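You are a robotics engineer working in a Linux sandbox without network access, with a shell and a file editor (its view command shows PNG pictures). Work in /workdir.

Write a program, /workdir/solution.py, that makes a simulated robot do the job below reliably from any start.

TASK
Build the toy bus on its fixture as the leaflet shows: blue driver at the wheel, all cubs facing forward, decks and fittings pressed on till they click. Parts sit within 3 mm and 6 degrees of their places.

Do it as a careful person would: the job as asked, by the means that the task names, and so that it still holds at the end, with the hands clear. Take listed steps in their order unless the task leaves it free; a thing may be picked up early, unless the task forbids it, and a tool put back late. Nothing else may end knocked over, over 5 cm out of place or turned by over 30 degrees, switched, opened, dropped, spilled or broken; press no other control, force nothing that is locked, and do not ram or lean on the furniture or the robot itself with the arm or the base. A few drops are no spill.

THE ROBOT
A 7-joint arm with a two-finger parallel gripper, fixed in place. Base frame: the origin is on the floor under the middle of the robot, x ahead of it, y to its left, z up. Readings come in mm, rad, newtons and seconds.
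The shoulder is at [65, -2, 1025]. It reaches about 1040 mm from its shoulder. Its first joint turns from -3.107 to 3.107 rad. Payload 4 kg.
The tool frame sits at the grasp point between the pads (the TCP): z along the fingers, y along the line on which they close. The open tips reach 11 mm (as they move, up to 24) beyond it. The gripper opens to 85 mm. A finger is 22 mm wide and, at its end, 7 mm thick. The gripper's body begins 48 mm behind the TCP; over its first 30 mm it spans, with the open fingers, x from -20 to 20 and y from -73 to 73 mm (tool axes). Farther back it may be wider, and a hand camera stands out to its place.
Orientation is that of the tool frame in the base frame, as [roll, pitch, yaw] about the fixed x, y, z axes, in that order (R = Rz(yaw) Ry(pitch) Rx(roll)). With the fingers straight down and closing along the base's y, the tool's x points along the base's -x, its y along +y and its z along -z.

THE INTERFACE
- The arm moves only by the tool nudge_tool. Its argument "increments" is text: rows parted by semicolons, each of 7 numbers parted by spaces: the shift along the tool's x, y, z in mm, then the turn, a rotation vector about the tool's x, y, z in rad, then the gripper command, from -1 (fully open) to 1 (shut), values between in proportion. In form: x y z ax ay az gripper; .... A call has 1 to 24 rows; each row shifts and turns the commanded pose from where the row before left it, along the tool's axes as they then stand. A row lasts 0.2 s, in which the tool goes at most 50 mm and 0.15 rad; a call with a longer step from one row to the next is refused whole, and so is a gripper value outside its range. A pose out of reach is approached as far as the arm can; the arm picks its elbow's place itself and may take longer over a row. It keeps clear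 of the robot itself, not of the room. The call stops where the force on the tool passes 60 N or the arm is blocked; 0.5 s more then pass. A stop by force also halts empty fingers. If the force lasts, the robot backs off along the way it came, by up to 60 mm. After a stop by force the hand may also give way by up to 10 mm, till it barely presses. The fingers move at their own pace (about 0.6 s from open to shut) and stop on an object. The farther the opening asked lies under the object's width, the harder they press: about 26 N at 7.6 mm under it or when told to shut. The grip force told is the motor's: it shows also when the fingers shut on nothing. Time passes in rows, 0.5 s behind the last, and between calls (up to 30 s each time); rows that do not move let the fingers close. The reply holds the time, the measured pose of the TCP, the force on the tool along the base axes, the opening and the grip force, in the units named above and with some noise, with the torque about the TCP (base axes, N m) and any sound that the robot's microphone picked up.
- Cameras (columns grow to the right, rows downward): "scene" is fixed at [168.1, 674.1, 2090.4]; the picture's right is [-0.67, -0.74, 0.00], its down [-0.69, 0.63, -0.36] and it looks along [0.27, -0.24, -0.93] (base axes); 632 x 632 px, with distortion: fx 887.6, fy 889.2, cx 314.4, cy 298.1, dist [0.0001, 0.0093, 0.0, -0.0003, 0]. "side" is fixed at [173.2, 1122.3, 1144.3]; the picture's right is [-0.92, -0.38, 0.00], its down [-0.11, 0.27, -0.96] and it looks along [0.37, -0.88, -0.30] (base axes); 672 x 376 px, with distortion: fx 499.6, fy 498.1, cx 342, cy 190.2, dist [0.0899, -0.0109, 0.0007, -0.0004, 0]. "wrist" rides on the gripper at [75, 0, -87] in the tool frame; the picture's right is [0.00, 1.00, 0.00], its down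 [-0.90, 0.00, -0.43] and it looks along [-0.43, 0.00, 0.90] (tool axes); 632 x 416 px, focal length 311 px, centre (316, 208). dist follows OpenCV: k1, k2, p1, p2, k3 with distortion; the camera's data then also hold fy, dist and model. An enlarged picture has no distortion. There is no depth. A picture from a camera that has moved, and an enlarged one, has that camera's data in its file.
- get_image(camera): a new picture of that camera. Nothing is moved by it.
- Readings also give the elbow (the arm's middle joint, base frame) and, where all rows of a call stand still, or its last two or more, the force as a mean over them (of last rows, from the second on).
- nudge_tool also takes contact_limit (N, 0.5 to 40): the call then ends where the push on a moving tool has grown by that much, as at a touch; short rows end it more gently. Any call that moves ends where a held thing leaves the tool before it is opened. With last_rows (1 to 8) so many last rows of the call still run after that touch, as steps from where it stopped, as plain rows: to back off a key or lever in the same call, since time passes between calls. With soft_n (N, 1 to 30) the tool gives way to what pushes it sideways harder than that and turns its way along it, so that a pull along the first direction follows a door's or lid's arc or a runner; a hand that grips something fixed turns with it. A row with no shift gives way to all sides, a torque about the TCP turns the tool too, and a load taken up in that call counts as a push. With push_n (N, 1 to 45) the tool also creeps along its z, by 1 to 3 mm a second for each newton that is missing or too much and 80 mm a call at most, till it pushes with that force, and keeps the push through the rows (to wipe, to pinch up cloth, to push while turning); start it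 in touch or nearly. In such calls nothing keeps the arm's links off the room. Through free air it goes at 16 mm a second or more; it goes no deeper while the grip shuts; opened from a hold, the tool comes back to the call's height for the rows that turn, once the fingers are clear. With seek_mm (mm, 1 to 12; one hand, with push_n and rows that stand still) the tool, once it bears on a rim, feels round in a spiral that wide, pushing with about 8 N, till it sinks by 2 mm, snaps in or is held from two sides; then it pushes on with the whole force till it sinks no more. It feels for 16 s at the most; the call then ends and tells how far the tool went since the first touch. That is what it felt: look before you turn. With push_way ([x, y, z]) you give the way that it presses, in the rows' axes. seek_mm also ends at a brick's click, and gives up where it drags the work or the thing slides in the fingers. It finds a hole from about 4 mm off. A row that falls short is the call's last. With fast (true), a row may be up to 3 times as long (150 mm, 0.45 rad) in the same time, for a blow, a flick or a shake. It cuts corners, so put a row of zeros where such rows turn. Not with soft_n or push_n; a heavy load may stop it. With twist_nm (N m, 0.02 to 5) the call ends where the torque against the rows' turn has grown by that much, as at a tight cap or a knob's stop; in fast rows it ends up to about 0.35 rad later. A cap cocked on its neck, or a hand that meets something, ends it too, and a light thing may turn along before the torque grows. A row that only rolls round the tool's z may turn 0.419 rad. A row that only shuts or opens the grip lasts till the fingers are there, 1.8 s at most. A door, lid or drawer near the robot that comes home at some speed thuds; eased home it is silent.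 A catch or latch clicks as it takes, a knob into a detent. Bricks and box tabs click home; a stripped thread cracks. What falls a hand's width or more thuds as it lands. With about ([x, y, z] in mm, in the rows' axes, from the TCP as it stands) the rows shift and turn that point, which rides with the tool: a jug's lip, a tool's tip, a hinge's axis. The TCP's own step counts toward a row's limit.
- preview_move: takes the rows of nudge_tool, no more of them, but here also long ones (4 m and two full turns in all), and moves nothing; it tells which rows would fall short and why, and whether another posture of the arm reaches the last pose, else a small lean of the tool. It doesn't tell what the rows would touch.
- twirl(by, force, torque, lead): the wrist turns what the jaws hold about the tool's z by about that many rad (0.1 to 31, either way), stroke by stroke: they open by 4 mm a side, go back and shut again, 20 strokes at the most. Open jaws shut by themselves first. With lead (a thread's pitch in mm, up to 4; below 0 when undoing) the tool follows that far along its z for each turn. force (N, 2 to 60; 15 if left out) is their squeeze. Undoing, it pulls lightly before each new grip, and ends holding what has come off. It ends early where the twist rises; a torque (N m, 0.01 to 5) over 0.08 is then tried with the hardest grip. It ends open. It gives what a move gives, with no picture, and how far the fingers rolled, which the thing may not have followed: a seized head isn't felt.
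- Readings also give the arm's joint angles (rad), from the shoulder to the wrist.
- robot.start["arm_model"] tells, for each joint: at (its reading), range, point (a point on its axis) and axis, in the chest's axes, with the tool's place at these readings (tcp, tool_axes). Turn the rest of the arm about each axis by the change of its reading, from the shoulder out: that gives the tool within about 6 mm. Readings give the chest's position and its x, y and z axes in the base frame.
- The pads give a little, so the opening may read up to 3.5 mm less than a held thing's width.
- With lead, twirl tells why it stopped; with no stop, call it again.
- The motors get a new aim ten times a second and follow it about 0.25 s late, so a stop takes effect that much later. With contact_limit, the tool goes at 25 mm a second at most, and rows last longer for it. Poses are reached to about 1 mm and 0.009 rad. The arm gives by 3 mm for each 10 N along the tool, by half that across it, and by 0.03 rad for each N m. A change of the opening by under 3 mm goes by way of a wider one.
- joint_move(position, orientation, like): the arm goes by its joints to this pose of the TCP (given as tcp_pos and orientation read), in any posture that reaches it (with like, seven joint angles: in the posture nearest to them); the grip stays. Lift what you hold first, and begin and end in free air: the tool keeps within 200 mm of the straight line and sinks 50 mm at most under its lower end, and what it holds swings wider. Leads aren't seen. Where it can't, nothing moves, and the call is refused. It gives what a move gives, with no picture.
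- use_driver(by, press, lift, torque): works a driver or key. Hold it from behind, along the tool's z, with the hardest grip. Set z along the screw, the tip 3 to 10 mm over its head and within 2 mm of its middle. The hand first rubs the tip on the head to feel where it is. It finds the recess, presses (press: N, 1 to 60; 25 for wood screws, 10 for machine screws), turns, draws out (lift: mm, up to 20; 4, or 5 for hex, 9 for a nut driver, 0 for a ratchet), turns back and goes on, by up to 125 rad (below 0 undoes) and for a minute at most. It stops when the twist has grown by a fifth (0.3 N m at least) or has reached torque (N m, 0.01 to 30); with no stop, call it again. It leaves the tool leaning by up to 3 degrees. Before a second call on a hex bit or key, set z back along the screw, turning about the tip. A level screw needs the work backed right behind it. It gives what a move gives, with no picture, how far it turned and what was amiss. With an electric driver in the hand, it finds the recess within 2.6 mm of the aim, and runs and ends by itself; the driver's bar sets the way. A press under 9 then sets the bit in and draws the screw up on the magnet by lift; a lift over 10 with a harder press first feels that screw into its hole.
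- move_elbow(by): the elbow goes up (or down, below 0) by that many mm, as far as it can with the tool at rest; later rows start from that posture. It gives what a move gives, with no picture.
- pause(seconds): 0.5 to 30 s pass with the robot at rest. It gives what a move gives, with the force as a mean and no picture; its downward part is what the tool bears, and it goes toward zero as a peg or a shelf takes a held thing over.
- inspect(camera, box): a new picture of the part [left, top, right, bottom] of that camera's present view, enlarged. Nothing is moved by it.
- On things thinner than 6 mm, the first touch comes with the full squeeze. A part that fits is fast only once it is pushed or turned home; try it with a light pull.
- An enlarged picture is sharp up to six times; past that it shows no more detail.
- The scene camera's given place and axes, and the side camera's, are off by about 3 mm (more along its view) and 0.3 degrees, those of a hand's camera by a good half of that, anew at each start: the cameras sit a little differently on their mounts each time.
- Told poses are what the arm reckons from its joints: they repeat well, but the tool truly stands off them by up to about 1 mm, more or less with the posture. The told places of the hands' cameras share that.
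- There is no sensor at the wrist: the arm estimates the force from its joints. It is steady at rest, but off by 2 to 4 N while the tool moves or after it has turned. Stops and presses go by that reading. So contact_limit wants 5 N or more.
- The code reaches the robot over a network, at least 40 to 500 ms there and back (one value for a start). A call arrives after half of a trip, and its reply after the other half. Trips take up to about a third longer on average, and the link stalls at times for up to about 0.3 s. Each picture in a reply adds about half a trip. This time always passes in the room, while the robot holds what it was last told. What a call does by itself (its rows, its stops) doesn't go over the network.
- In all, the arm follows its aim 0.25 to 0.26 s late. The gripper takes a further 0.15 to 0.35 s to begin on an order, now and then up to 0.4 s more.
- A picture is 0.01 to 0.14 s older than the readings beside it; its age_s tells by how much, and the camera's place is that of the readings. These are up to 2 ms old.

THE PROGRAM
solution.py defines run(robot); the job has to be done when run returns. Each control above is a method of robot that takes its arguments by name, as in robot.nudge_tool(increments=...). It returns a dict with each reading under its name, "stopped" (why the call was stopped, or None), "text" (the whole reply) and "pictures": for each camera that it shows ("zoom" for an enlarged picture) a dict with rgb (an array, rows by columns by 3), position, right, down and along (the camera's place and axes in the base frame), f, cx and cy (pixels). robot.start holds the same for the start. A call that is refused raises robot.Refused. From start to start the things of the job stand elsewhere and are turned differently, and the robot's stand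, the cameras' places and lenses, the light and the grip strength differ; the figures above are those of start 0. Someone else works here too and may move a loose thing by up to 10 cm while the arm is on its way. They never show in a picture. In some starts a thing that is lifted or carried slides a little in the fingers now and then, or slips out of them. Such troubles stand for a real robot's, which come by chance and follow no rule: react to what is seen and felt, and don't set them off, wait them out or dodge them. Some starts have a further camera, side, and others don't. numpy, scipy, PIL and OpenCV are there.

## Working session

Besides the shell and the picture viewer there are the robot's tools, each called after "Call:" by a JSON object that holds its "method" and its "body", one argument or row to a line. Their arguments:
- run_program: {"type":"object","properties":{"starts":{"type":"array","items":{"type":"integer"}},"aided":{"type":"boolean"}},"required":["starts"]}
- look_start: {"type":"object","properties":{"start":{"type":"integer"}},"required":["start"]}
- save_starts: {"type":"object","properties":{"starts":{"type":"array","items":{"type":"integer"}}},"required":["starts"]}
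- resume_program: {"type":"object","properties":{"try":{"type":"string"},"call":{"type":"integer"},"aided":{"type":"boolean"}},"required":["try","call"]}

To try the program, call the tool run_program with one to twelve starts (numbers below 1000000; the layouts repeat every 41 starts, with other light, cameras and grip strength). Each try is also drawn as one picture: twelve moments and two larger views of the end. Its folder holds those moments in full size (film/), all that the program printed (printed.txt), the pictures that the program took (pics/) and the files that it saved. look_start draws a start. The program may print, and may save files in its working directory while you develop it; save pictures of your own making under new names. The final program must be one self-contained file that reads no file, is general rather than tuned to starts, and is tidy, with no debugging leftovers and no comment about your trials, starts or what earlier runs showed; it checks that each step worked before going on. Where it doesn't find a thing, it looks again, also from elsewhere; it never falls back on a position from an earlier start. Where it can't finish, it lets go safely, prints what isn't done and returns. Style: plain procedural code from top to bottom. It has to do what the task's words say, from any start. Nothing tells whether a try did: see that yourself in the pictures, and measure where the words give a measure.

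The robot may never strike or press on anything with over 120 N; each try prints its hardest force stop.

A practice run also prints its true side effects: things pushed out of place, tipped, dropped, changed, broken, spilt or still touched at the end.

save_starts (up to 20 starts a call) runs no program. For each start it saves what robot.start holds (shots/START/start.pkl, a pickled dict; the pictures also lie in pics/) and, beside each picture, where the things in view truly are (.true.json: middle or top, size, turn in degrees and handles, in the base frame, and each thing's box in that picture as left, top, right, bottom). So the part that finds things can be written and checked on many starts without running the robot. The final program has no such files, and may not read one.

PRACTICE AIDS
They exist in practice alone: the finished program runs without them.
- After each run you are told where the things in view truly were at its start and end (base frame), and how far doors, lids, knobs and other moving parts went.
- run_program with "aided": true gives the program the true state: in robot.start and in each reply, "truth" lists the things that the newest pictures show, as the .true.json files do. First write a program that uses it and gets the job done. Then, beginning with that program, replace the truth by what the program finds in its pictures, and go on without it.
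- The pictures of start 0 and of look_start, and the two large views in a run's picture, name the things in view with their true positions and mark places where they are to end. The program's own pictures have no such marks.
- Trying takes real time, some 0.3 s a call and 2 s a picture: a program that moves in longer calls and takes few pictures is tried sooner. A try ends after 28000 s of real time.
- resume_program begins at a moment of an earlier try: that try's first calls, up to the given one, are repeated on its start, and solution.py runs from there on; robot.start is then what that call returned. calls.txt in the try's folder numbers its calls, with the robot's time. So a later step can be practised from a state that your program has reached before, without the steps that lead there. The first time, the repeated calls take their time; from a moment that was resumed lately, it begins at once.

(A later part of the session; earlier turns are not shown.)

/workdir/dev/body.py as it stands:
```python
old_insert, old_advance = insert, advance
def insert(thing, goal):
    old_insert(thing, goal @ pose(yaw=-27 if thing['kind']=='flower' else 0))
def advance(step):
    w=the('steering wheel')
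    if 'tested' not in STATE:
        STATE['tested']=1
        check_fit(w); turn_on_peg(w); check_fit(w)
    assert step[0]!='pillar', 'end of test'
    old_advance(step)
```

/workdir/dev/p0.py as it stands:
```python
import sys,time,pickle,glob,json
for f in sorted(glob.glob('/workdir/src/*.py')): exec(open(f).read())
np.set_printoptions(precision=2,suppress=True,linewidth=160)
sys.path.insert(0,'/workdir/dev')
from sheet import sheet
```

Call:
{"method": "run_program", "body": {
  "starts": [123,124,125,126,127,128,129,130,131,132,133,134]
}}

```text
start 123: the program ran to its end; ended at 1619 s after 779 calls; force stops 0; side effects: none; picture: runs/032_start123/film.png
truly, at the start (base frame, mm): bus chassis middle [405.0, 492.0, 750.0], turned 6.0 degrees; ballast weight middle [682.0, 319.0, 746.0], turned -64.0 degrees; wheel set middle [465.0, 36.0, 763.0], turned -90.0 degrees; wheel set middle [465.0, -26.0, 763.0], turned -90.0 degrees; windscreen middle [452.0, 191.0, 755.0], turned 34.0 degrees; blue driver cub middle [620.0, 297.0, 761.0], turned -51.0 degrees; green passenger cub middle [612.0, 226.0, 761.0], turned -91.0 degrees; green passenger cub middle [573.0, 118.0, 761.0], turned -173.0 degrees; orange passenger cub middle [701.0, 116.0, 761.0], turned -74.0 degrees; orange passenger cub middle [721.0, 42.0, 761.0], turned 133.0 degrees; orange passenger cub middle [654.0, 42.0, 761.0], turned 61.0 degrees; lower deck middle [570.0, 526.0, 759.0], turned -91.0 degrees; steering wheel middle [574.0, 360.0, 748.0], turned -70.0 degrees; deck pillar middle [484.0, 322.0, 765.0], turned 44.0 degrees; deck pillar middle [689.0, 238.0, 765.0], turned -13.0 degrees; deck pillar middle [702.0, 196.0, 765.0], turned 116.0 degrees
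truly, at the end (base frame, mm): bus chassis middle [550.0, 240.0, 766.0], turned -90.0 degrees; ballast weight middle [550.0, 239.0, 770.0], turned -90.0 degrees; wheel set middle [549.0, 292.0, 771.0], turned -90.0 degrees; wheel set middle [550.0, 187.0, 771.0], turned 90.0 degrees; windscreen middle [550.0, 209.0, 859.0], turned 91.0 degrees; blue driver cub middle [550.0, 221.0, 803.0], turned 0.0 degrees; green passenger cub middle [550.0, 291.0, 803.0], turned 0.0 degrees; green passenger cub middle [550.0, 256.0, 803.0], turned 0.0 degrees; orange passenger cub middle [550.0, 294.0, 861.0], turned 0.0 degrees; orange passenger cub middle [550.0, 228.0, 861.0], turned 0.0 degrees; orange passenger cub middle [551.0, 261.0, 861.0], turned 0.0 degrees; lower deck middle [550.0, 240.0, 783.0], turned -90.0 degrees; steering wheel middle [550.0, 199.0, 802.0], turned 31.0 degrees; deck pillar middle [531.0, 316.0, 819.0], turned 110.0 degrees; deck pillar middle [569.0, 316.0, 819.0], turned -13.0 degrees; deck pillar middle [531.0, 196.0, 819.0], turned 81.0 degrees
[588] Setback: the upper deck doesn't go into its place
[779] The bus is built.
[779] END pics 200 t=1619 cpu 151

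start 124: the program ran to its end; ended at 1336 s after 745 calls; force stops 0; side effects: none; picture: runs/032_start124/film.png
truly, at the start (base frame, mm): bus chassis middle [334.0, 550.0, 750.0], turned 27.0 degrees; ballast weight middle [327.0, 144.0, 746.0], turned -53.0 degrees; wheel set middle [415.0, 36.0, 763.0], turned -90.0 degrees; wheel set middle [415.0, -26.0, 763.0], turned -90.0 degrees; windscreen middle [547.0, 592.0, 755.0], turned -57.0 degrees; blue driver cub middle [580.0, 329.0, 761.0], turned -105.0 degrees; green passenger cub middle [613.0, 246.0, 761.0], turned -13.0 degrees; green passenger cub middle [641.0, 148.0, 761.0], turned -35.0 degrees; orange passenger cub middle [580.0, 168.0, 761.0], turned -166.0 degrees; orange passenger cub middle [541.0, 46.0, 761.0], turned 163.0 degrees; orange passenger cub middle [595.0, -25.0, 761.0], turned 180.0 degrees; lower deck middle [468.0, 458.0, 759.0], turned -93.0 degrees; steering wheel middle [327.0, 328.0, 748.0], turned -62.0 degrees; deck pillar middle [358.0, 199.0, 765.0], turned -114.0 degrees; deck pillar middle [632.0, -110.0, 765.0], turned 166.0 degrees; deck pillar middle [489.0, -67.0, 765.0], turned 24.0 degrees
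truly, at the end (base frame, mm): bus chassis middle [501.0, 240.0, 766.0], turned -90.0 degrees; ballast weight middle [501.0, 241.0, 770.0], turned -90.0 degrees; wheel set middle [500.0, 293.0, 771.0], turned -90.0 degrees; wheel set middle [501.0, 189.0, 771.0], turned 91.0 degrees; windscreen middle [501.0, 210.0, 859.0], turned -90.0 degrees; blue driver cub middle [500.0, 221.0, 803.0], turned 0.0 degrees; green passenger cub middle [500.0, 292.0, 803.0], turned 1.0 degrees; green passenger cub middle [501.0, 257.0, 803.0], turned 0.0 degrees; orange passenger cub middle [500.0, 294.0, 861.0], turned -3.0 degrees; orange passenger cub middle [501.0, 262.0, 861.0], turned 0.0 degrees; orange passenger cub middle [501.0, 229.0, 861.0], turned 0.0 degrees; lower deck middle [501.0, 240.0, 783.0], turned -90.0 degrees; steering wheel middle [501.0, 199.0, 802.0], turned -90.0 degrees; deck pillar middle [519.0, 316.0, 819.0], turned -116.0 degrees; deck pillar middle [520.0, 196.0, 819.0], turned -165.0 degrees; deck pillar middle [482.0, 196.0, 819.0], turned -10.0 degrees
[745] The bus is built.
[745] END pics 194 t=1336 cpu 146

start 125: the program ran to its end; ended at 1315 s after 751 calls; force stops 0; side effects: none; picture: runs/032_start125/film.png
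truly, at the start (base frame, mm): bus chassis middle [464.0, 397.0, 750.0], turned -91.0 degrees; ballast weight middle [382.0, 355.0, 746.0], turned -22.0 degrees; wheel set middle [465.0, -64.0, 763.0], turned -90.0 degrees; wheel set middle [465.0, -126.0, 763.0], turned -90.0 degrees; windscreen middle [592.0, 267.0, 755.0], turned -32.0 degrees; blue driver cub middle [701.0, 222.0, 761.0], turned -44.0 degrees; green passenger cub middle [673.0, 161.0, 761.0], turned -142.0 degrees; green passenger cub middle [646.0, 69.0, 761.0], turned 156.0 degrees; orange passenger cub middle [730.0, 57.0, 761.0], turned 72.0 degrees; orange passenger cub middle [670.0, -117.0, 761.0], turned -67.0 degrees; orange passenger cub middle [706.0, -39.0, 761.0], turned 6.0 degrees; lower deck middle [538.0, 412.0, 759.0], turned -91.0 degrees; steering wheel middle [411.0, 168.0, 748.0], turned -50.0 degrees; deck pillar middle [501.0, -258.0, 765.0], turned -168.0 degrees; deck pillar middle [665.0, -63.0, 765.0], turned 66.0 degrees; deck pillar middle [475.0, 86.0, 765.0], turned 73.0 degrees
truly, at the end (base frame, mm): bus chassis middle [551.0, 140.0, 766.0], turned -90.0 degrees; ballast weight middle [551.0, 140.0, 770.0], turned -90.0 degrees; wheel set middle [550.0, 193.0, 771.0], turned 90.0 degrees; wheel set middle [552.0, 89.0, 771.0], turned 90.0 degrees; windscreen middle [551.0, 109.0, 859.0], turned 90.0 degrees; blue driver cub middle [550.0, 122.0, 803.0], turned 0.0 degrees; green passenger cub middle [550.0, 156.0, 803.0], turned 0.0 degrees; green passenger cub middle [551.0, 191.0, 803.0], turned 0.0 degrees; orange passenger cub middle [551.0, 195.0, 861.0], turned 1.0 degrees; orange passenger cub middle [551.0, 128.0, 861.0], turned 0.0 degrees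; orange passenger cub middle [550.0, 162.0, 861.0], turned -1.0 degrees; lower deck middle [551.0, 140.0, 783.0], turned -90.0 degrees; steering wheel middle [551.0, 99.0, 802.0], turned -90.0 degrees; deck pillar middle [570.0, 96.0, 819.0], turned -142.0 degrees; deck pillar middle [569.0, 216.0, 819.0], turned 98.0 degrees; deck pillar middle [531.0, 216.0, 819.0], turned 43.0 degrees
[751] The bus is built.
[751] END pics 194 t=1315 cpu 138

start 126: the program ran to its end; ended at 1299 s after 714 calls; force stops 0; side effects: none; picture: runs/032_start126/film.png
truly, at the start (base frame, mm): bus chassis middle [379.0, 356.0, 750.0], turned -99.0 degrees; ballast weight middle [425.0, 129.0, 746.0], turned -54.0 degrees; wheel set middle [465.0, -14.0, 763.0], turned -90.0 degrees; wheel set middle [465.0, -76.0, 763.0], turned -90.0 degrees; windscreen middle [520.0, 338.0, 755.0], turned -20.0 degrees; blue driver cub middle [677.0, 177.0, 761.0], turned -30.0 degrees; green passenger cub middle [630.0, 156.0, 761.0], turned -178.0 degrees; green passenger cub middle [680.0, 128.0, 761.0], turned -80.0 degrees; orange passenger cub middle [629.0, 70.0, 761.0], turned 92.0 degrees; orange passenger cub middle [675.0, -49.0, 761.0], turned -10.0 degrees; orange passenger cub middle [558.0, -27.0, 761.0], turned -180.0 degrees; lower deck middle [522.0, 475.0, 759.0], turned -78.0 degrees; steering wheel middle [491.0, 172.0, 748.0], turned -93.0 degrees; deck pillar middle [627.0, 280.0, 765.0], turned -75.0 degrees; deck pillar middle [605.0, -101.0, 765.0], turned 152.0 degrees; deck pillar middle [477.0, 71.0, 765.0], turned 108.0 degrees
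truly, at the end (base frame, mm): bus chassis middle [551.0, 190.0, 766.0], turned -90.0 degrees; ballast weight middle [551.0, 191.0, 770.0], turned -90.0 degrees; wheel set middle [551.0, 242.0, 771.0], turned 90.0 degrees; wheel set middle [551.0, 139.0, 771.0], turned 90.0 degrees; windscreen middle [551.0, 159.0, 859.0], turned 90.0 degrees; blue driver cub middle [551.0, 172.0, 803.0], turned 0.0 degrees; green passenger cub middle [551.0, 242.0, 803.0], turned 1.0 degrees; green passenger cub middle [551.0, 207.0, 803.0], turned 0.0 degrees; orange passenger cub middle [551.0, 245.0, 861.0], turned 0.0 degrees; orange passenger cub middle [550.0, 179.0, 861.0], turned 0.0 degrees; orange passenger cub middle [551.0, 212.0, 861.0], turned 0.0 degrees; lower deck middle [551.0, 190.0, 783.0], turned -90.0 degrees; steering wheel middle [551.0, 149.0, 802.0], turned -91.0 degrees; deck pillar middle [531.0, 266.0, 819.0], turned -137.0 degrees; deck pillar middle [532.0, 146.0, 819.0], turned 130.0 degrees; deck pillar middle [569.0, 266.0, 819.0], turned 140.0 degrees
[714] The bus is built.
[714] END pics 188 t=1299 cpu 140

start 127: the program ran to its end; ended at 1591 s after 826 calls; force stops 0; side effects: none; picture: runs/032_start127/film.png
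truly, at the start (base frame, mm): bus chassis middle [420.0, 609.0, 750.0], turned 72.0 degrees; ballast weight middle [513.0, 467.0, 746.0], turned -57.0 degrees; wheel set middle [515.0, 86.0, 763.0], turned -90.0 degrees; wheel set middle [515.0, 24.0, 763.0], turned -90.0 degrees; windscreen middle [669.0, 159.0, 755.0], turned 171.0 degrees; blue driver cub middle [745.0, 298.0, 761.0], turned 158.0 degrees; green passenger cub middle [691.0, 343.0, 761.0], turned 16.0 degrees; green passenger cub middle [747.0, 349.0, 761.0], turned -112.0 degrees; orange passenger cub middle [671.0, 240.0, 761.0], turned -98.0 degrees; orange passenger cub middle [677.0, 106.0, 761.0], turned 136.0 degrees; orange passenger cub middle [671.0, 49.0, 761.0], turned -163.0 degrees; lower deck middle [619.0, 532.0, 759.0], turned -73.0 degrees; steering wheel middle [458.0, 351.0, 748.0], turned 176.0 degrees; deck pillar middle [515.0, 302.0, 765.0], turned 178.0 degrees; deck pillar middle [460.0, -83.0, 765.0], turned -86.0 degrees; deck pillar middle [649.0, -37.0, 765.0], turned 172.0 degrees
truly, at the end (base frame, mm): bus chassis middle [600.0, 290.0, 766.0], turned -90.0 degrees; ballast weight middle [600.0, 291.0, 770.0], turned -90.0 degrees; wheel set middle [600.0, 342.0, 771.0], turned -90.0 degrees; wheel set middle [601.0, 238.0, 771.0], turned -90.0 degrees; windscreen middle [600.0, 259.0, 859.0], turned -90.0 degrees; blue driver cub middle [600.0, 271.0, 803.0], turned 0.0 degrees; green passenger cub middle [601.0, 342.0, 803.0], turned 0.0 degrees; green passenger cub middle [600.0, 307.0, 803.0], turned 0.0 degrees; orange passenger cub middle [600.0, 345.0, 861.0], turned 0.0 degrees; orange passenger cub middle [601.0, 311.0, 861.0], turned 0.0 degrees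; orange passenger cub middle [600.0, 278.0, 861.0], turned -1.0 degrees; lower deck middle [600.0, 290.0, 783.0], turned -90.0 degrees; steering wheel middle [600.0, 249.0, 802.0], turned 149.0 degrees; deck pillar middle [581.0, 366.0, 819.0], turned 180.0 degrees; deck pillar middle [619.0, 246.0, 819.0], turned -35.0 degrees; deck pillar middle [581.0, 246.0, 819.0], turned 171.0 degrees
[628] Setback: the arm was stopped in row 8: the held thing left the tool; the commanded pose is now the measured one
[642] STOCK call 631 - 642 lacking {} gone [] new ['upper deck [502, 442, 741] 0.76']
[826] The bus is built.
[826] END pics 218 t=1591 cpu 176

start 128: the program ran to its end; ended at 683 s after 263 calls; force stops 0; side effects: none; picture: runs/032_start128/film.png
truly, at the start (base frame, mm): bus chassis middle [516.0, 529.0, 750.0], turned 96.0 degrees; ballast weight middle [440.0, 165.0, 746.0], turned 39.0 degrees; wheel set middle [565.0, 36.0, 763.0], turned -90.0 degrees; wheel set middle [565.0, -26.0, 763.0], turned -90.0 degrees; windscreen middle [832.0, 263.0, 755.0], turned -100.0 degrees; blue driver cub middle [725.0, 305.0, 761.0], turned -157.0 degrees; green passenger cub middle [831.0, 214.0, 761.0], turned -103.0 degrees; green passenger cub middle [749.0, 214.0, 761.0], turned 93.0 degrees; orange passenger cub middle [759.0, 171.0, 761.0], turned -14.0 degrees; orange passenger cub middle [706.0, -4.0, 761.0], turned -83.0 degrees; orange passenger cub middle [726.0, 112.0, 761.0], turned 94.0 degrees; lower deck middle [646.0, 509.0, 759.0], turned -92.0 degrees; steering wheel middle [608.0, 367.0, 748.0], turned 135.0 degrees; deck pillar middle [642.0, 7.0, 765.0], turned 129.0 degrees; deck pillar middle [770.0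, 71.0, 765.0], turned -16.0 degrees; deck pillar middle [473.0, -34.0, 765.0], turned 131.0 degrees
truly, at the end (base frame, mm): bus chassis middle [602.0, 356.0, 766.0], turned -2.0 degrees; ballast weight middle [440.0, 165.0, 746.0], turned 39.0 degrees; wheel set middle [565.0, 36.0, 763.0], turned -90.0 degrees; wheel set middle [565.0, -26.0, 763.0], turned -90.0 degrees; windscreen middle [832.0, 263.0, 755.0], turned -100.0 degrees; blue driver cub middle [530.0, 166.0, 761.0], turned -150.0 degrees; green passenger cub middle [831.0, 214.0, 761.0], turned -103.0 degrees; green passenger cub middle [749.0, 214.0, 761.0], turned 93.0 degrees; orange passenger cub middle [759.0, 171.0, 761.0], turned -14.0 degrees; orange passenger cub middle [706.0, -4.0, 761.0], turned -83.0 degrees; orange passenger cub middle [726.0, 112.0, 761.0], turned 94.0 degrees; lower deck middle [444.0, 487.0, 759.0], turned -90.0 degrees; steering wheel middle [609.0, 363.0, 749.0], turned 133.0 degrees; deck pillar middle [642.0, 7.0, 765.0], turned 129.0 degrees; deck pillar middle [770.0, 71.0, 765.0], turned -16.0 degrees; deck pillar middle [473.0, -34.0, 765.0], turned 131.0 degrees
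[47] Setback: the arm was stopped in row 19: the held thing left the tool; the commanded pose is now the measured one
[75] STOCK call 49 - 75 lacking {} gone ['steering wheel'] new ['chassis [601, 358, 772] 0.86 LEAN 169', 'steering wheel [1011, 541, 747] 0.40 LEAN 76']
[152] Setback: the chassis offers no grip
[166] STOCK call 153 - 166 lacking {} gone [] new ['chassis [601, 357, 762] 0.70 LEAN 180']
[173] Setback: the chassis offers no grip
[187] STOCK call 174 - 187 lacking {} gone [] new ['chassis [601, 357, 762] 0.70 LEAN 180']
[196] Setback: the chassis offers no grip
[210] STOCK call 197 - 210 lacking {} gone [] new ['chassis [601, 357, 762] 0.70 LEAN 180']
[217] Setback: the chassis offers no grip
[231] STOCK call 218 - 231 lacking {} gone [] new ['chassis [601, 357, 762] 0.70 LEAN 180']
[238] Setback: the chassis offers no grip
[252] STOCK call 239 - 252 lacking {} gone [] new ['chassis [601, 357, 762] 0.70 LEAN 180']
[259] Setback: the chassis offers no grip
[263] Not done: chassis, ballast, wheel set, wheel set, lower deck, steering wheel, cub, cub, cub, bonnet, flower, pillar, pillar, pillar, pillar, upper deck, windscreen, cub, cub, cub
[263] END pics 117 t=682 cpu 208

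start 129: the program ran to its end; ended at 1494 s after 745 calls; force stops 0; side effects: none; picture: runs/032_start129/film.png
truly, at the start (base frame, mm): bus chassis middle [441.0, 459.0, 750.0], turned 5.0 degrees; ballast weight middle [684.0, 396.0, 746.0], turned 77.0 degrees; wheel set middle [515.0, 36.0, 763.0], turned -90.0 degrees; wheel set middle [515.0, -26.0, 763.0], turned -90.0 degrees; windscreen middle [780.0, 310.0, 755.0], turned 156.0 degrees; blue driver cub middle [705.0, 332.0, 761.0], turned 77.0 degrees; green passenger cub middle [681.0, 171.0, 761.0], turned -75.0 degrees; green passenger cub middle [748.0, 157.0, 761.0], turned -62.0 degrees; orange passenger cub middle [707.0, 46.0, 761.0], turned 22.0 degrees; orange passenger cub middle [675.0, -1.0, 761.0], turned -176.0 degrees; orange passenger cub middle [768.0, 1.0, 761.0], turned -66.0 degrees; lower deck middle [584.0, 513.0, 759.0], turned -91.0 degrees; steering wheel middle [452.0, 281.0, 748.0], turned -165.0 degrees; deck pillar middle [716.0, -17.0, 765.0], turned -57.0 degrees; deck pillar middle [678.0, 126.0, 765.0], turned -82.0 degrees; deck pillar middle [710.0, 287.0, 765.0], turned 90.0 degrees
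truly, at the end (base frame, mm): bus chassis middle [600.0, 240.0, 766.0], turned -90.0 degrees; ballast weight middle [601.0, 239.0, 770.0], turned 90.0 degrees; wheel set middle [601.0, 292.0, 771.0], turned -90.0 degrees; wheel set middle [601.0, 187.0, 771.0], turned 90.0 degrees; windscreen middle [601.0, 208.0, 859.0], turned -90.0 degrees; blue driver cub middle [601.0, 221.0, 803.0], turned 0.0 degrees; green passenger cub middle [600.0, 291.0, 803.0], turned 0.0 degrees; green passenger cub middle [601.0, 256.0, 803.0], turned 0.0 degrees; orange passenger cub middle [601.0, 294.0, 861.0], turned 0.0 degrees; orange passenger cub middle [601.0, 261.0, 861.0], turned 0.0 degrees; orange passenger cub middle [601.0, 228.0, 861.0], turned 0.0 degrees; lower deck middle [600.0, 240.0, 783.0], turned -90.0 degrees; steering wheel middle [600.0, 199.0, 802.0], turned 149.0 degrees; deck pillar middle [581.0, 196.0, 819.0], turned -58.0 degrees; deck pillar middle [619.0, 316.0, 819.0], turned -51.0 degrees; deck pillar middle [581.0, 316.0, 819.0], turned 90.0 degrees
[745] The bus is built.
[745] END pics 192 t=1494 cpu 132

start 130: the program ran to its end; ended at 1369 s after 707 calls; force stops 0; side effects: none; picture: runs/032_start130/film.png
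truly, at the start (base frame, mm): bus chassis middle [363.0, 346.0, 750.0], turned 88.0 degrees; ballast weight middle [358.0, 115.0, 746.0], turned -156.0 degrees; wheel set middle [365.0, -64.0, 763.0], turned -90.0 degrees; wheel set middle [365.0, -126.0, 763.0], turned -90.0 degrees; windscreen middle [549.0, 226.0, 755.0], turned -57.0 degrees; blue driver cub middle [466.0, 297.0, 761.0], turned 96.0 degrees; green passenger cub middle [526.0, 167.0, 761.0], turned -174.0 degrees; green passenger cub middle [521.0, 35.0, 761.0], turned -57.0 degrees; orange passenger cub middle [576.0, 87.0, 761.0], turned -74.0 degrees; orange passenger cub middle [443.0, -53.0, 761.0], turned 69.0 degrees; orange passenger cub middle [589.0, -99.0, 761.0], turned 16.0 degrees; lower deck middle [453.0, 430.0, 759.0], turned -98.0 degrees; steering wheel middle [339.0, 207.0, 748.0], turned 141.0 degrees; deck pillar middle [569.0, 140.0, 765.0], turned -41.0 degrees; deck pillar middle [232.0, 23.0, 765.0], turned -130.0 degrees; deck pillar middle [324.0, -199.0, 765.0], turned -71.0 degrees
truly, at the end (base frame, mm): bus chassis middle [450.0, 140.0, 766.0], turned -90.0 degrees; ballast weight middle [450.0, 141.0, 770.0], turned -89.0 degrees; wheel set middle [451.0, 193.0, 771.0], turned 90.0 degrees; wheel set middle [450.0, 88.0, 771.0], turned 90.0 degrees; windscreen middle [450.0, 110.0, 859.0], turned 90.0 degrees; blue driver cub middle [450.0, 121.0, 803.0], turned -1.0 degrees; green passenger cub middle [450.0, 192.0, 803.0], turned 0.0 degrees; green passenger cub middle [450.0, 157.0, 803.0], turned 0.0 degrees; orange passenger cub middle [450.0, 195.0, 861.0], turned 1.0 degrees; orange passenger cub middle [451.0, 162.0, 861.0], turned 1.0 degrees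; orange passenger cub middle [450.0, 129.0, 861.0], turned 0.0 degrees; lower deck middle [450.0, 140.0, 783.0], turned -90.0 degrees; steering wheel middle [450.0, 99.0, 802.0], turned 150.0 degrees; deck pillar middle [431.0, 216.0, 819.0], turned 21.0 degrees; deck pillar middle [469.0, 216.0, 819.0], turned -103.0 degrees; deck pillar middle [470.0, 96.0, 819.0], turned -14.0 degrees
[707] The bus is built.
[707] END pics 187 t=1369 cpu 130

start 131: the program ran to its end; ended at 1663 s after 794 calls; force stops 0; side effects: none; picture: runs/032_start131/film.png
truly, at the start (base frame, mm): bus chassis middle [447.0, 438.0, 750.0], turned 103.0 degrees; ballast weight middle [704.0, 289.0, 746.0], turned -63.0 degrees; wheel set middle [465.0, 36.0, 763.0], turned -90.0 degrees; wheel set middle [465.0, -26.0, 763.0], turned -90.0 degrees; windscreen middle [370.0, 345.0, 755.0], turned -8.0 degrees; blue driver cub middle [624.0, 286.0, 761.0], turned 169.0 degrees; green passenger cub middle [695.0, 200.0, 761.0], turned -82.0 degrees; green passenger cub middle [690.0, 122.0, 761.0], turned 136.0 degrees; orange passenger cub middle [506.0, 104.0, 761.0], turned 142.0 degrees; orange passenger cub middle [682.0, 54.0, 761.0], turned -50.0 degrees; orange passenger cub middle [713.0, -60.0, 761.0], turned 25.0 degrees; lower deck middle [577.0, 462.0, 759.0], turned -100.0 degrees; steering wheel middle [467.0, 172.0, 748.0], turned 15.0 degrees; deck pillar middle [398.0, 230.0, 765.0], turned -136.0 degrees; deck pillar middle [517.0, -103.0, 765.0], turned 9.0 degrees; deck pillar middle [546.0, 46.0, 765.0], turned 143.0 degrees
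truly, at the end (base frame, mm): bus chassis middle [551.0, 240.0, 766.0], turned -90.0 degrees; ballast weight middle [551.0, 241.0, 770.0], turned -90.0 degrees; wheel set middle [551.0, 292.0, 771.0], turned -89.0 degrees; wheel set middle [551.0, 188.0, 771.0], turned 90.0 degrees; windscreen middle [551.0, 210.0, 859.0], turned 90.0 degrees; blue driver cub middle [551.0, 222.0, 803.0], turned 0.0 degrees; green passenger cub middle [551.0, 292.0, 803.0], turned 0.0 degrees; green passenger cub middle [551.0, 257.0, 803.0], turned 0.0 degrees; orange passenger cub middle [550.0, 295.0, 861.0], turned 1.0 degrees; orange passenger cub middle [551.0, 229.0, 861.0], turned 1.0 degrees; orange passenger cub middle [550.0, 261.0, 861.0], turned -1.0 degrees; lower deck middle [551.0, 240.0, 783.0], turned -90.0 degrees; steering wheel middle [551.0, 199.0, 802.0], turned 30.0 degrees; deck pillar middle [531.0, 316.0, 819.0], turned -135.0 degrees; deck pillar middle [570.0, 196.0, 819.0], turned 40.0 degrees; deck pillar middle [569.0, 316.0, 819.0], turned 170.0 degrees
[312] Setback: the cub isn't where it was
[325] STOCK call 313 - 325 lacking {} gone [] new ['cub [641, 222, 740] 0.67']
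[598] Setback: the upper deck doesn't go into its place
[794] The bus is built.
[794] END pics 212 t=1663 cpu 184

start 132: the program ran to its end; ended at 1750 s after 908 calls; force stops 0; side effects: none; picture: runs/032_start132/film.png
truly, at the start (base frame, mm): bus chassis middle [309.0, 326.0, 750.0], turned -109.0 degrees; ballast weight middle [600.0, 437.0, 746.0], turned 174.0 degrees; wheel set middle [415.0, 136.0, 763.0], turned -90.0 degrees; wheel set middle [415.0, 74.0, 763.0], turned -90.0 degrees; windscreen middle [426.0, 530.0, 755.0], turned 68.0 degrees; blue driver cub middle [660.0, 476.0, 761.0], turned 62.0 degrees; green passenger cub middle [638.0, 331.0, 761.0], turned 166.0 degrees; green passenger cub middle [592.0, 250.0, 761.0], turned 72.0 degrees; orange passenger cub middle [596.0, 161.0, 761.0], turned -100.0 degrees; orange passenger cub middle [545.0, 82.0, 761.0], turned 88.0 degrees; orange passenger cub middle [675.0, 28.0, 761.0], turned -72.0 degrees; lower deck middle [498.0, 594.0, 759.0], turned -96.0 degrees; steering wheel middle [432.0, 373.0, 748.0], turned -86.0 degrees; deck pillar middle [695.0, 128.0, 765.0], turned 113.0 degrees; deck pillar middle [399.0, 243.0, 765.0], turned 40.0 degrees; deck pillar middle [347.0, -11.0, 765.0], turned 147.0 degrees
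truly, at the end (base frame, mm): bus chassis middle [500.0, 340.0, 766.0], turned -90.0 degrees; ballast weight middle [499.0, 341.0, 770.0], turned -90.0 degrees; wheel set middle [499.0, 393.0, 771.0], turned -90.0 degrees; wheel set middle [500.0, 288.0, 771.0], turned -90.0 degrees; windscreen middle [499.0, 309.0, 859.0], turned 90.0 degrees; blue driver cub middle [500.0, 321.0, 803.0], turned 0.0 degrees; green passenger cub middle [499.0, 392.0, 803.0], turned 0.0 degrees; green passenger cub middle [499.0, 357.0, 803.0], turned -1.0 degrees; orange passenger cub middle [499.0, 395.0, 861.0], turned 0.0 degrees; orange passenger cub middle [499.0, 361.0, 861.0], turned 0.0 degrees; orange passenger cub middle [499.0, 329.0, 861.0], turned 0.0 degrees; lower deck middle [500.0, 340.0, 783.0], turned -90.0 degrees; steering wheel middle [500.0, 299.0, 802.0], turned 150.0 degrees; deck pillar middle [519.0, 416.0, 819.0], turned 143.0 degrees; deck pillar middle [481.0, 416.0, 819.0], turned 102.0 degrees; deck pillar middle [519.0, 296.0, 819.0], turned 176.0 degrees
[230] Setback: the steering wheel doesn't go into its place
[300] Setback: the arm was stopped in row 12: the held thing left the tool; the commanded pose is now the measured one
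[314] STOCK call 302 - 314 lacking {} gone [] new ['cub [608, 309, 753] 0.60 LEAN 90']
[908] The bus is built.
[908] END pics 236 t=1750 cpu 239

start 133: the program ran to its end; ended at 1485 s after 738 calls; force stops 0; side effects: none; picture: runs/032_start133/film.png
truly, at the start (base frame, mm): bus chassis middle [316.0, 460.0, 750.0], turned 57.0 degrees; ballast weight middle [262.0, 287.0, 746.0], turned -149.0 degrees; wheel set middle [365.0, -14.0, 763.0], turned -90.0 degrees; wheel set middle [365.0, -76.0, 763.0], turned -90.0 degrees; windscreen middle [497.0, -16.0, 755.0], turned 154.0 degrees; blue driver cub middle [526.0, 233.0, 761.0], turned 57.0 degrees; green passenger cub middle [564.0, 137.0, 761.0], turned 57.0 degrees; green passenger cub middle [612.0, 213.0, 761.0], turned -97.0 degrees; orange passenger cub middle [599.0, 27.0, 761.0], turned -180.0 degrees; orange passenger cub middle [478.0, -84.0, 761.0], turned 58.0 degrees; orange passenger cub middle [625.0, -81.0, 761.0], turned -81.0 degrees; lower deck middle [443.0, 413.0, 759.0], turned -94.0 degrees; steering wheel middle [333.0, 234.0, 748.0], turned 102.0 degrees; deck pillar middle [374.0, 153.0, 765.0], turned -1.0 degrees; deck pillar middle [422.0, -135.0, 765.0], turned -149.0 degrees; deck pillar middle [445.0, 36.0, 765.0], turned 166.0 degrees
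truly, at the end (base frame, mm): bus chassis middle [450.0, 190.0, 766.0], turned -90.0 degrees; ballast weight middle [449.0, 190.0, 770.0], turned -90.0 degrees; wheel set middle [449.0, 243.0, 771.0], turned 90.0 degrees; wheel set middle [449.0, 138.0, 771.0], turned 90.0 degrees; windscreen middle [449.0, 160.0, 859.0], turned -90.0 degrees; blue driver cub middle [450.0, 171.0, 803.0], turned -1.0 degrees; green passenger cub middle [449.0, 242.0, 803.0], turned 0.0 degrees; green passenger cub middle [450.0, 207.0, 803.0], turned 0.0 degrees; orange passenger cub middle [449.0, 245.0, 861.0], turned -1.0 degrees; orange passenger cub middle [450.0, 211.0, 861.0], turned 1.0 degrees; orange passenger cub middle [450.0, 179.0, 861.0], turned 0.0 degrees; lower deck middle [450.0, 190.0, 783.0], turned -90.0 degrees; steering wheel middle [450.0, 149.0, 802.0], turned 30.0 degrees; deck pillar middle [431.0, 266.0, 819.0], turned 57.0 degrees; deck pillar middle [468.0, 146.0, 819.0], turned -110.0 degrees; deck pillar middle [469.0, 266.0, 819.0], turned 167.0 degrees
[738] The bus is built.
[738] END pics 189 t=1485 cpu 141

start 134: the program ran to its end; ended at 1928 s after 978 calls; force stops 0; side effects: none; picture: runs/032_start134/film.png
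truly, at the start (base frame, mm): bus chassis middle [461.0, 387.0, 750.0], turned 107.0 degrees; ballast weight middle [525.0, 517.0, 746.0], turned -125.0 degrees; wheel set middle [515.0, -14.0, 763.0], turned -90.0 degrees; wheel set middle [515.0, -76.0, 763.0], turned -90.0 degrees; windscreen middle [718.0, 358.0, 755.0], turned -11.0 degrees; blue driver cub middle [749.0, 302.0, 761.0], turned 8.0 degrees; green passenger cub middle [664.0, 189.0, 761.0], turned 8.0 degrees; green passenger cub middle [679.0, 104.0, 761.0], turned 97.0 degrees; orange passenger cub middle [521.0, 95.0, 761.0], turned 133.0 degrees; orange passenger cub middle [744.0, 146.0, 761.0], turned 4.0 degrees; orange passenger cub middle [628.0, -69.0, 761.0], turned -74.0 degrees; lower deck middle [595.0, 440.0, 759.0], turned -92.0 degrees; steering wheel middle [513.0, 260.0, 748.0], turned 18.0 degrees; deck pillar middle [448.0, -129.0, 765.0], turned -79.0 degrees; deck pillar middle [391.0, 32.0, 765.0], turned 173.0 degrees; deck pillar middle [664.0, 238.0, 765.0], turned 155.0 degrees
truly, at the end (base frame, mm): bus chassis middle [601.0, 190.0, 766.0], turned -90.0 degrees; ballast weight middle [601.0, 190.0, 770.0], turned -90.0 degrees; wheel set middle [601.0, 242.0, 771.0], turned 90.0 degrees; wheel set middle [601.0, 138.0, 771.0], turned 91.0 degrees; windscreen middle [601.0, 160.0, 859.0], turned 90.0 degrees; blue driver cub middle [600.0, 172.0, 803.0], turned 0.0 degrees; green passenger cub middle [601.0, 242.0, 803.0], turned 0.0 degrees; green passenger cub middle [600.0, 207.0, 803.0], turned 0.0 degrees; orange passenger cub middle [601.0, 245.0, 861.0], turned 0.0 degrees; orange passenger cub middle [601.0, 212.0, 861.0], turned -1.0 degrees; orange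 passenger cub middle [600.0, 179.0, 861.0], turned 0.0 degrees; lower deck middle [601.0, 190.0, 783.0], turned -90.0 degrees; steering wheel middle [601.0, 149.0, 802.0], turned 30.0 degrees; deck pillar middle [620.0, 146.0, 819.0], turned -44.0 degrees; deck pillar middle [620.0, 266.0, 819.0], turned -153.0 degrees; deck pillar middle [582.0, 266.0, 819.0], turned -23.0 degrees
[677] Setback: the arm was stopped in row 12: the held thing left the tool; the commanded pose is now the measured one
[692] STOCK call 680 - 692 lacking {} gone [] new ['upper deck [544, 374, 757] 0.63 LEAN 180']
[860] Setback: the arm was stopped in row 14: the held thing left the tool; the commanded pose is now the measured one
[874] STOCK call 863 - 874 lacking {} gone [] new ['cub [624, 73, 759] 0.68 LEAN 90']
[978] The bus is built.
[978] END pics 257 t=1928 cpu 323
```

View /workdir/runs/032_start128/film.png

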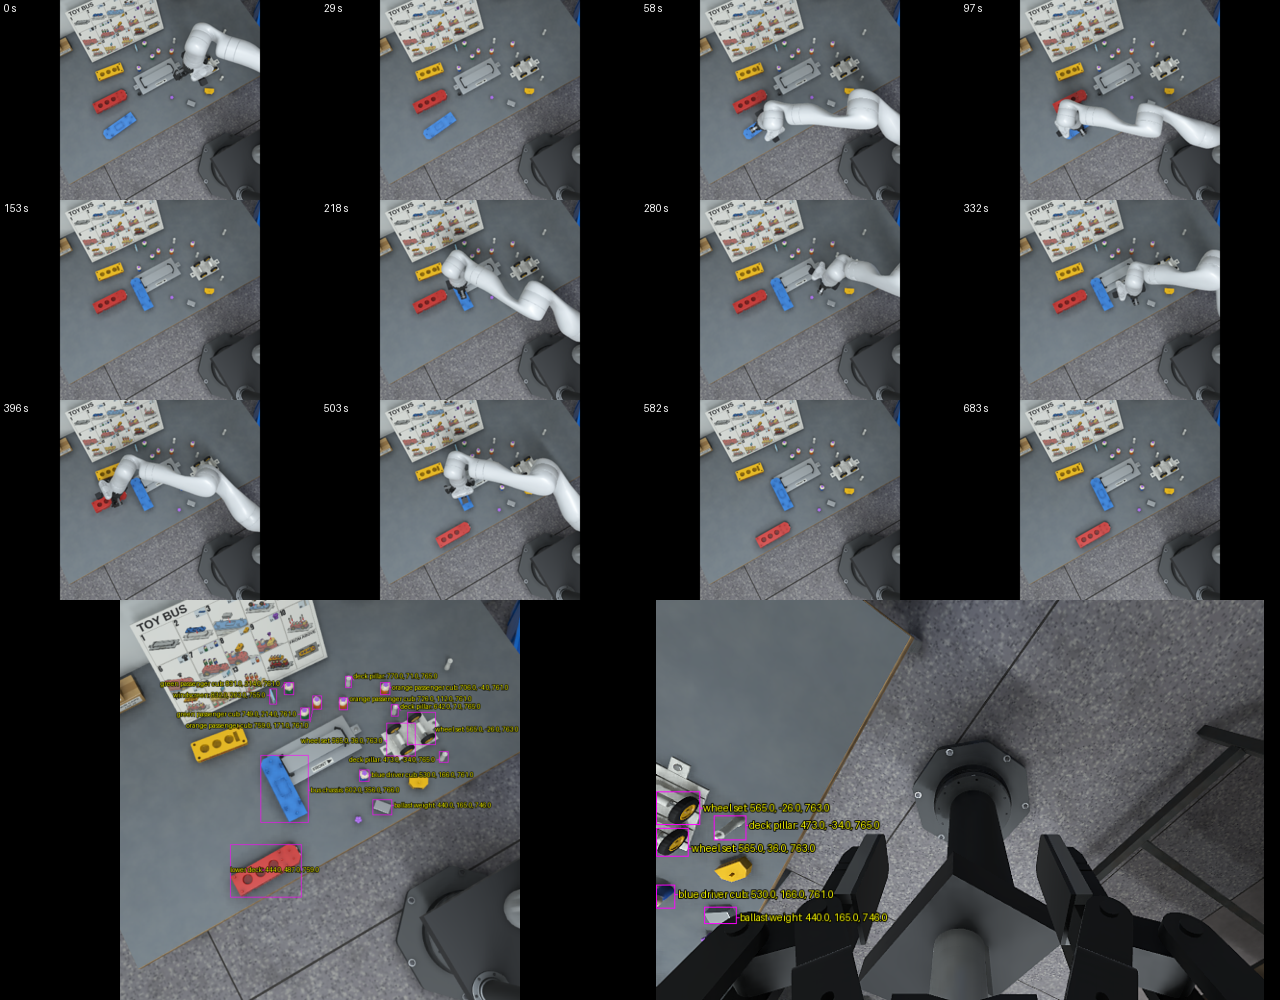

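```bash
cd /workdir; cat dev/lg.sh; grep -v move_elbow runs/032_start128/log.txt | cut -c1-220 | head -120; cat dev/lib1.py; cat dev/mkres.py
```

```text
#!/bin/bash
f=/workdir/runs/$1/log.txt; [ -f $f ] || f=/workdir/runs/$1/printed.txt
sed -e 's/the force on the tool changed by as much as was asked.*tool got/TOUCH/' $f | cut -c1-${2:-230}
    [2] joint_move  tcp [ 436.2  128.3 1054.7] w 85.3 [ 0.25  0.22 -0.1   1.58  0.02  1.34 -0.01]
STOCK call 2 - 13 lacking {} gone [] new []
STEP 0 ('chassis', None, 'fixture', (0, 0, 16)) call 13 t=13 cpu 10
mount [-0.81  0.43 -1.85 -0.04 -0.13 -0.08] table 741.07 fixture [649.99 239.67 741.07] -89.99
  fit[31] look_over chassis a=0.67 d= [-0.11  0.21  0.57 -0.    0.   -0.09]
  pick chassis [516.08 528.73 740.67] yaw 96.3 lean 0 tilt 0 w 52.0 64.0 room 6.0 to [649.99 239.67 757.07] lean 0 
  fit[40] reach_for chassis a=0.56 d= [ 0.71  0.15  0.   -0.   -0.    0.04]
  fit[45] in_hand chassis a=0.60 d= [-0.23 -0.06  0.13 -0.   -0.28 -0.  ]
  held w=51.9 f=23.8
    [47]  stopped in row 19: the held thing left the tool; the commanded pose is now the measured one tcp [617.9 351.7 826.9] w 37.9 [ 0.65  1.04  0.24  0.87 -0.22  1.25 -0.8 ]
!! Setback: the arm was stopped in row 19: the held thing left the tool; the commanded pose is now the measured one
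RECOVER call 48 holding False 37.9
!! STOCK call 49 - 75 lacking {} gone ['steering wheel'] new ['chassis [601, 358, 772] 0.86 LEAN 169', 'steering wheel [1011, 541, 747] 0.40 LEAN 76']
 check_bus call 75
  fit[81] look_over chassis a=0.37 d= [ 1.29  0.03 -2.82  0.    0.    0.04]
  fit[81] FREE look_over chassis a=0.82 d= [ 1.94  1.74 -7.89 18.   -0.24  2.38]
     lean 168 bottom -8.2
  fit[87] look_over cub a=0.70 d= [-0.68  0.38  0.49 -0.   -0.    0.28]
  SHIFT cub [725.27 303.84 740.77] yaw 112.9 lean 0 tilt 8 w 22.2 34.2 room 5.9 to [529.15 165.61 741.07] lean 0 {'blue': 1.62, 'green': 0.0, 'orange': 0.0}
  fit[96] reach_for cub a=0.69 d= [ 0.16 -0.12  0.   -0.   -0.   -0.02]
  fit[101] in_hand cub a=0.65 d= [0.28 0.3  0.49 0.   0.02 0.  ]
  held w=20.9 f=23.8
    [104]  stopped in row 17: the force on the tool changed by as much as was asked; the commanded pose now lies on the row's line, as far along as the tool got tcp [527.5 164.5 780.4] w 20.9 
  pressed 6: off [ 0.89 -0.51 -0.4 ] F [ 0.2 -0.3  1.7]
  fit[111] look_over flower a=0.54 d= [-0.48 -0.14 -0.18 -0.   -0.   70.68]
  SHIFT flower [513.15 233.23 740.87] yaw 75.1 lean 0 tilt 0 w 17.0 29.0 room 6.0 to [440.92 233.06 741.07] lean 0 
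  fit[117] reach_for flower a=0.57 d= [ 0.02  0.21  0.   -0.   -0.   -0.02]
  fit[122] in_hand flower a=0.63 d= [ 0.41 -0.49 -0.08 -0.   -0.23 -0.  ]
  held w=17.2 f=24.0
    [125]  stopped in row 18: the force on the tool changed by as much as was asked; the commanded pose now lies on the row's line, as far along as the tool got tcp [440.4 232.9 766.2] w 17.2 
  pressed 6: off [ 0.04 -0.17 -0.5 ] F [ 0.6 -0.5  0. ]
  fit[133] look_over lower deck a=0.57 d= [-0.77 -0.39  0.47  0.    0.    0.18]
  SHIFT lower deck [645.68 508.58 740.77] yaw -91.8 lean 0 tilt 24 w 52.0 64.0 room 6.0 to [444.09 487.11 741.07] lean 0 
  fit[141] reach_for lower deck a=0.67 d= [ 0.07 -0.22  0.    0.   -0.    0.28]
  fit[146] in_hand lower deck a=0.64 d= [-0.13 -0.02  1.18  0.    0.76 -0.  ]
  held w=51.9 f=24.0
    [150]  stopped in row 19: the force on the tool changed by as much as was asked; the commanded pose now lies on the row's line, as far along as the tool got tcp [444.7 482.4 769.5] w 51.9 
  pressed 6: off [ 0.61  0.23 -0.1 ] F [-0.8  0.6  0.8]
!! Setback: the chassis offers no grip
!! STOCK call 153 - 166 lacking {} gone [] new ['chassis [601, 357, 762] 0.70 LEAN 180']
  fit[173] look_over chassis a=0.47 d= [ 2.49  0.52  0.77  0.   -0.    1.35]
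  fit[173] FREE look_over chassis a=0.79 d= [ 2.85  1.23  3.32 10.02 -7.53  0.92]
     lean 167 bottom -7.7
!! Setback: the chassis offers no grip
!! STOCK call 174 - 187 lacking {} gone [] new ['chassis [601, 357, 762] 0.70 LEAN 180']
  fit[196] look_over chassis a=0.47 d= [ 2.26  0.65  0.68  0.   -0.    1.32]
  fit[196] FREE look_over chassis a=0.87 d= [ 2.67  1.35  3.2  10.19 -7.49  0.88]
     lean 167 bottom -7.8
!! Setback: the chassis offers no grip
!! STOCK call 197 - 210 lacking {} gone [] new ['chassis [601, 357, 762] 0.70 LEAN 180']
  fit[217] look_over chassis a=0.47 d= [ 2.43  0.73  0.14  0.   -0.    1.24]
  fit[217] FREE look_over chassis a=0.87 d= [ 2.78  1.39  3.02 10.27 -7.46  0.84]
     lean 167 bottom -8.0
!! Setback: the chassis offers no grip
!! STOCK call 218 - 231 lacking {} gone [] new ['chassis [601, 357, 762] 0.70 LEAN 180']
  fit[238] look_over chassis a=0.47 d= [ 2.38  0.54  0.7   0.   -0.    1.23]
  fit[238] FREE look_over chassis a=0.87 d= [ 2.7   1.31  3.17 10.15 -7.39  0.87]
     lean 167 bottom -7.7
!! Setback: the chassis offers no grip
!! STOCK call 239 - 252 lacking {} gone [] new ['chassis [601, 357, 762] 0.70 LEAN 180']
  fit[259] look_over chassis a=0.46 d= [ 2.43  0.04  3.64  0.   -0.    1.12]
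  fit[259] FREE look_over chassis a=0.80 d= [ 2.71  1.15  3.04  8.73 -7.26  0.83]
     lean 169 bottom -7.3
!! Setback: the chassis offers no grip
!! Not done: chassis, ballast, wheel set, wheel set, lower deck, steering wheel, cub, cub, cub, bonnet, flower, pillar, pillar, pillar, pillar, upper deck, windscreen, cub, cub, cub
!! END pics 117 t=682 cpu 208
import copy
exec(open('/workdir/dev/v.py').read())
def restore(d,call=None):
    c=max(k for k in d['snaps'] if call is None or k<=call)
    STATE.clear(); STATE.update(copy.deepcopy(d['snaps'][c]))
    STATE.setdefault("failed reaches",[]); STATE.setdefault("wound up",False)
    for t in STATE['things']:
        if t.get('built'): t['built']=next(s for s in STEPS if s==t['built'])
    return c
def picfiles(d): return sorted(glob.glob(d['dir']+'/pics/*.png'),key=lambda f:int(f.split('/')[-1].split('_')[0]))
def pview(f,m=np.eye(4)):
    j=json.load(open(f[:-3]+'json')); j['rgb']=cv2.imread(f)[:,:,::-1].copy(); return make_view(j,m)
def surveys(d):
    fs=picfiles(d); sc=lambda f: json.load(open(f[:-3]+'json'))['position']
    return [i for i,f in enumerate(fs[:-9]) if f.endswith('scene.png') and not f.endswith('000_scene.png') and fs[i+1].endswith('zoom.png') and np.allclose(sc(f),sc(fs[i+1]),atol=1)]
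def survey_of(d,n):
    fs=picfiles(d); ss=surveys(d); k=ss[n]; whole=pview(fs[k],STATE['scene mount'])
    v=stitch([pview(f) for f in fs[k+1:k+10]],whole)
    gl=[i for i in range(3,k) if fs[i].endswith('scene.png') and i not in ss]
    if gl: v['changes']=changes(whole,pview(fs[gl[-1]],STATE['scene mount']))
    return v
def plain_of(d):
    now=dict(STATE); c=sorted(d['snaps'])[1]; restore(d,c); th=STATE['things']; STATE.update(now)
    STATE['table view'],STATE['bare table']=find_things(survey_of(d,0) if 0 else dict(survey_of(d,0),pose=pview(picfiles(d)[surveys(d)[0]])['pose']),np.array([600,200,740]),650,th)
    STATE['table view']['pose']=pose(STATE['table view']['pose'][:3,3]+the('fixture')['T'][:3,3]-[t for t in th if t['kind']=='fixture'][0]['T'][:3,3],turn=STATE['table view']['pose'][:3,:3])
# usage: python3 dev/mkres.py RUN CALL [body.py] -> dev/res.py (state of the snapshot embedded); prints the call to resume at
import base64,zlib
exec(open('/workdir/dev/lib1.py').read())
d=loadlog(sys.argv[1]); restore(d,100); plain_of(d); tv=STATE['table view'],STATE['bare table']
c=restore(d,int(sys.argv[2])); STATE['table view'],STATE['bare table']=tv
STATE['table view']={k:v for k,v in STATE['table view'].items() if k in ('pose','f','centre')}
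STATE['wrist view']['rgb']=np.zeros((416,632,3),np.uint8); STATE['earlier view']=None
blob=base64.b64encode(zlib.compress(pickle.dumps(dict(STATE)))).decode()
open('/workdir/dev/res.py','w').write('''
import base64,zlib,pickle
def begin(robot):
    STATE.clear(); STATE.update(pickle.loads(zlib.decompress(base64.b64decode(%r)))); STATE['robot']=robot
    for t in STATE['things']:
        if t.get('built'): t['built']=next(s for s in STEPS if s==t['built'])
    note(robot.pause(seconds=0.5)); STATE['aimed']=STATE['tool']
'''%blob+(open(sys.argv[3]).read() if len(sys.argv)>3 else ''))
print('resume at call',c)
```

```bash
cd /workdir && cat dev/v.py; ls runs/032_start128/pics | head -150 | tr '\n' ' '
```

```text
exec(open('/workdir/dev/p0.py').read())
def rundir(r): return sorted(glob.glob(f'/workdir/runs/{r}*'),key=len)[0]
def loadlog(r):
    d=pickle.load(open(rundir(r)+'/dbg.pkl','rb')); d['dir']=rundir(r); return d
def full(d,v):
    if 'files' not in d:
        fs=sorted(glob.glob(d['dir']+'/pics/*_zoom.png'),key=lambda f:int(f.split('/')[-1].split('_')[0]))
        d['files']=[(f,json.load(open(f[:-3]+'json'))) for f in fs]
    f=min(d['files'],key=lambda x:np.abs(np.array(x[1]['position'])-v['told'][:3,3]).sum()+abs(x[1]['f']-v['f'])+abs(x[1]['cx']-0.5-v['centre'][0]))[0]
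    return dict(v,rgb=cv2.imread(f)[:,:,::-1].copy())
def overlay(shape,T,v,others=(),img=None,n=700):
    im=(v['rgb'] if img is None else img).copy()
    pts,px,nr,_=trace(shape,T,v,others,n)
    if len(px)==0: return im
    off,w=match(v,px,nr,max(1,0.2*pixels_per_mm(v,T[:3,3])))
    for (a,b),ww in zip(px,w): cv2.circle(im,(int(a*16),int(b*16)),12,(0,255,0) if ww>0.4 else (255,255,0),-1,cv2.LINE_AA,4)
    return im
def near_of(e): return [(SHAPES[k],T) for k,T in e['near']]
def show(d,es,out='/workdir/dev/m1.png',cols=3,scale=0.7,key='T'):
    it=[]
    for e in es:
        for v in e['views']: it.append(('%d %s %s %.2f'%(v['call'],e['who'],e['kind'],e['a']),overlay(SHAPES[e['kind']],e[key],full(d,v),near_of(e))))
    sheet(it,out,cols,scale)
000_scene.json 000_scene.png 000_side.json 000_side.png 000_wrist.json 000_wrist.png 005_scene.json 005_scene.png 006_zoom.json 006_zoom.png 007_zoom.json 007_zoom.png 008_zoom.json 008_zoom.png 009_zoom.json 009_zoom.png 010_zoom.json 010_zoom.png 011_zoom.json 011_zoom.png 012_zoom.json 012_zoom.png 013_zoom.json 013_zoom.png 014_zoom.json 014_zoom.png 021_zoom.json 021_zoom.png 025_zoom.json 025_zoom.png 027_zoom.json 027_zoom.png 030_zoom.json 030_zoom.png 031_zoom.json 031_zoom.png 035_zoom.json 035_zoom.png 039_zoom.json 039_zoom.png 044_scene.json 044_scene.png 050_zoom.json 050_zoom.png 057_zoom.json 057_zoom.png 067_scene.json 067_scene.png 068_zoom.json 068_zoom.png 069_zoom.json 069_zoom.png 070_zoom.json 070_zoom.png 071_zoom.json 071_zoom.png 072_zoom.json 072_zoom.png 073_zoom.json 073_zoom.png 074_zoom.json 074_zoom.png 075_zoom.json 075_zoom.png 076_zoom.json 076_zoom.png 081_scene.json 081_scene.png 082_zoom.json 082_zoom.png 083_zoom.json 083_zoom.png 084_zoom.json 084_zoom.png 085_zoom.json 085_zoom.png 086_zoom.json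 086_zoom.png 087_zoom.json 087_zoom.png 088_zoom.json 088_zoom.png 089_zoom.json 089_zoom.png 090_zoom.json 090_zoom.png 094_zoom.json 094_zoom.png 098_zoom.json 098_zoom.png 102_zoom.json 102_zoom.png 105_zoom.json 105_zoom.png 110_scene.json 110_scene.png 115_zoom.json 115_zoom.png 121_zoom.json 121_zoom.png 129_zoom.json 129_zoom.png 133_zoom.json 133_zoom.png 137_scene.json 137_scene.png 140_zoom.json 140_zoom.png 145_zoom.json 145_zoom.png 154_zoom.json 154_zoom.png 158_zoom.json 158_zoom.png 163_scene.json 163_scene.png 167_zoom.json 167_zoom.png 172_zoom.json 172_zoom.png 185_scene.json 185_scene.png 186_zoom.json 186_zoom.png 187_zoom.json 187_zoom.png 188_zoom.json 188_zoom.png 189_zoom.json 189_zoom.png 190_zoom.json 190_zoom.png 191_zoom.json 191_zoom.png 192_zoom.json 192_zoom.png 193_zoom.json 193_zoom.png 194_zoom.json 194_zoom.png 198_zoom.json 198_zoom.png 202_zoom.json 202_zoom.png 208_scene.json 208_scene.png 209_zoom.json 209_zoom.png 210_zoom.json 210_zoom.png 
```

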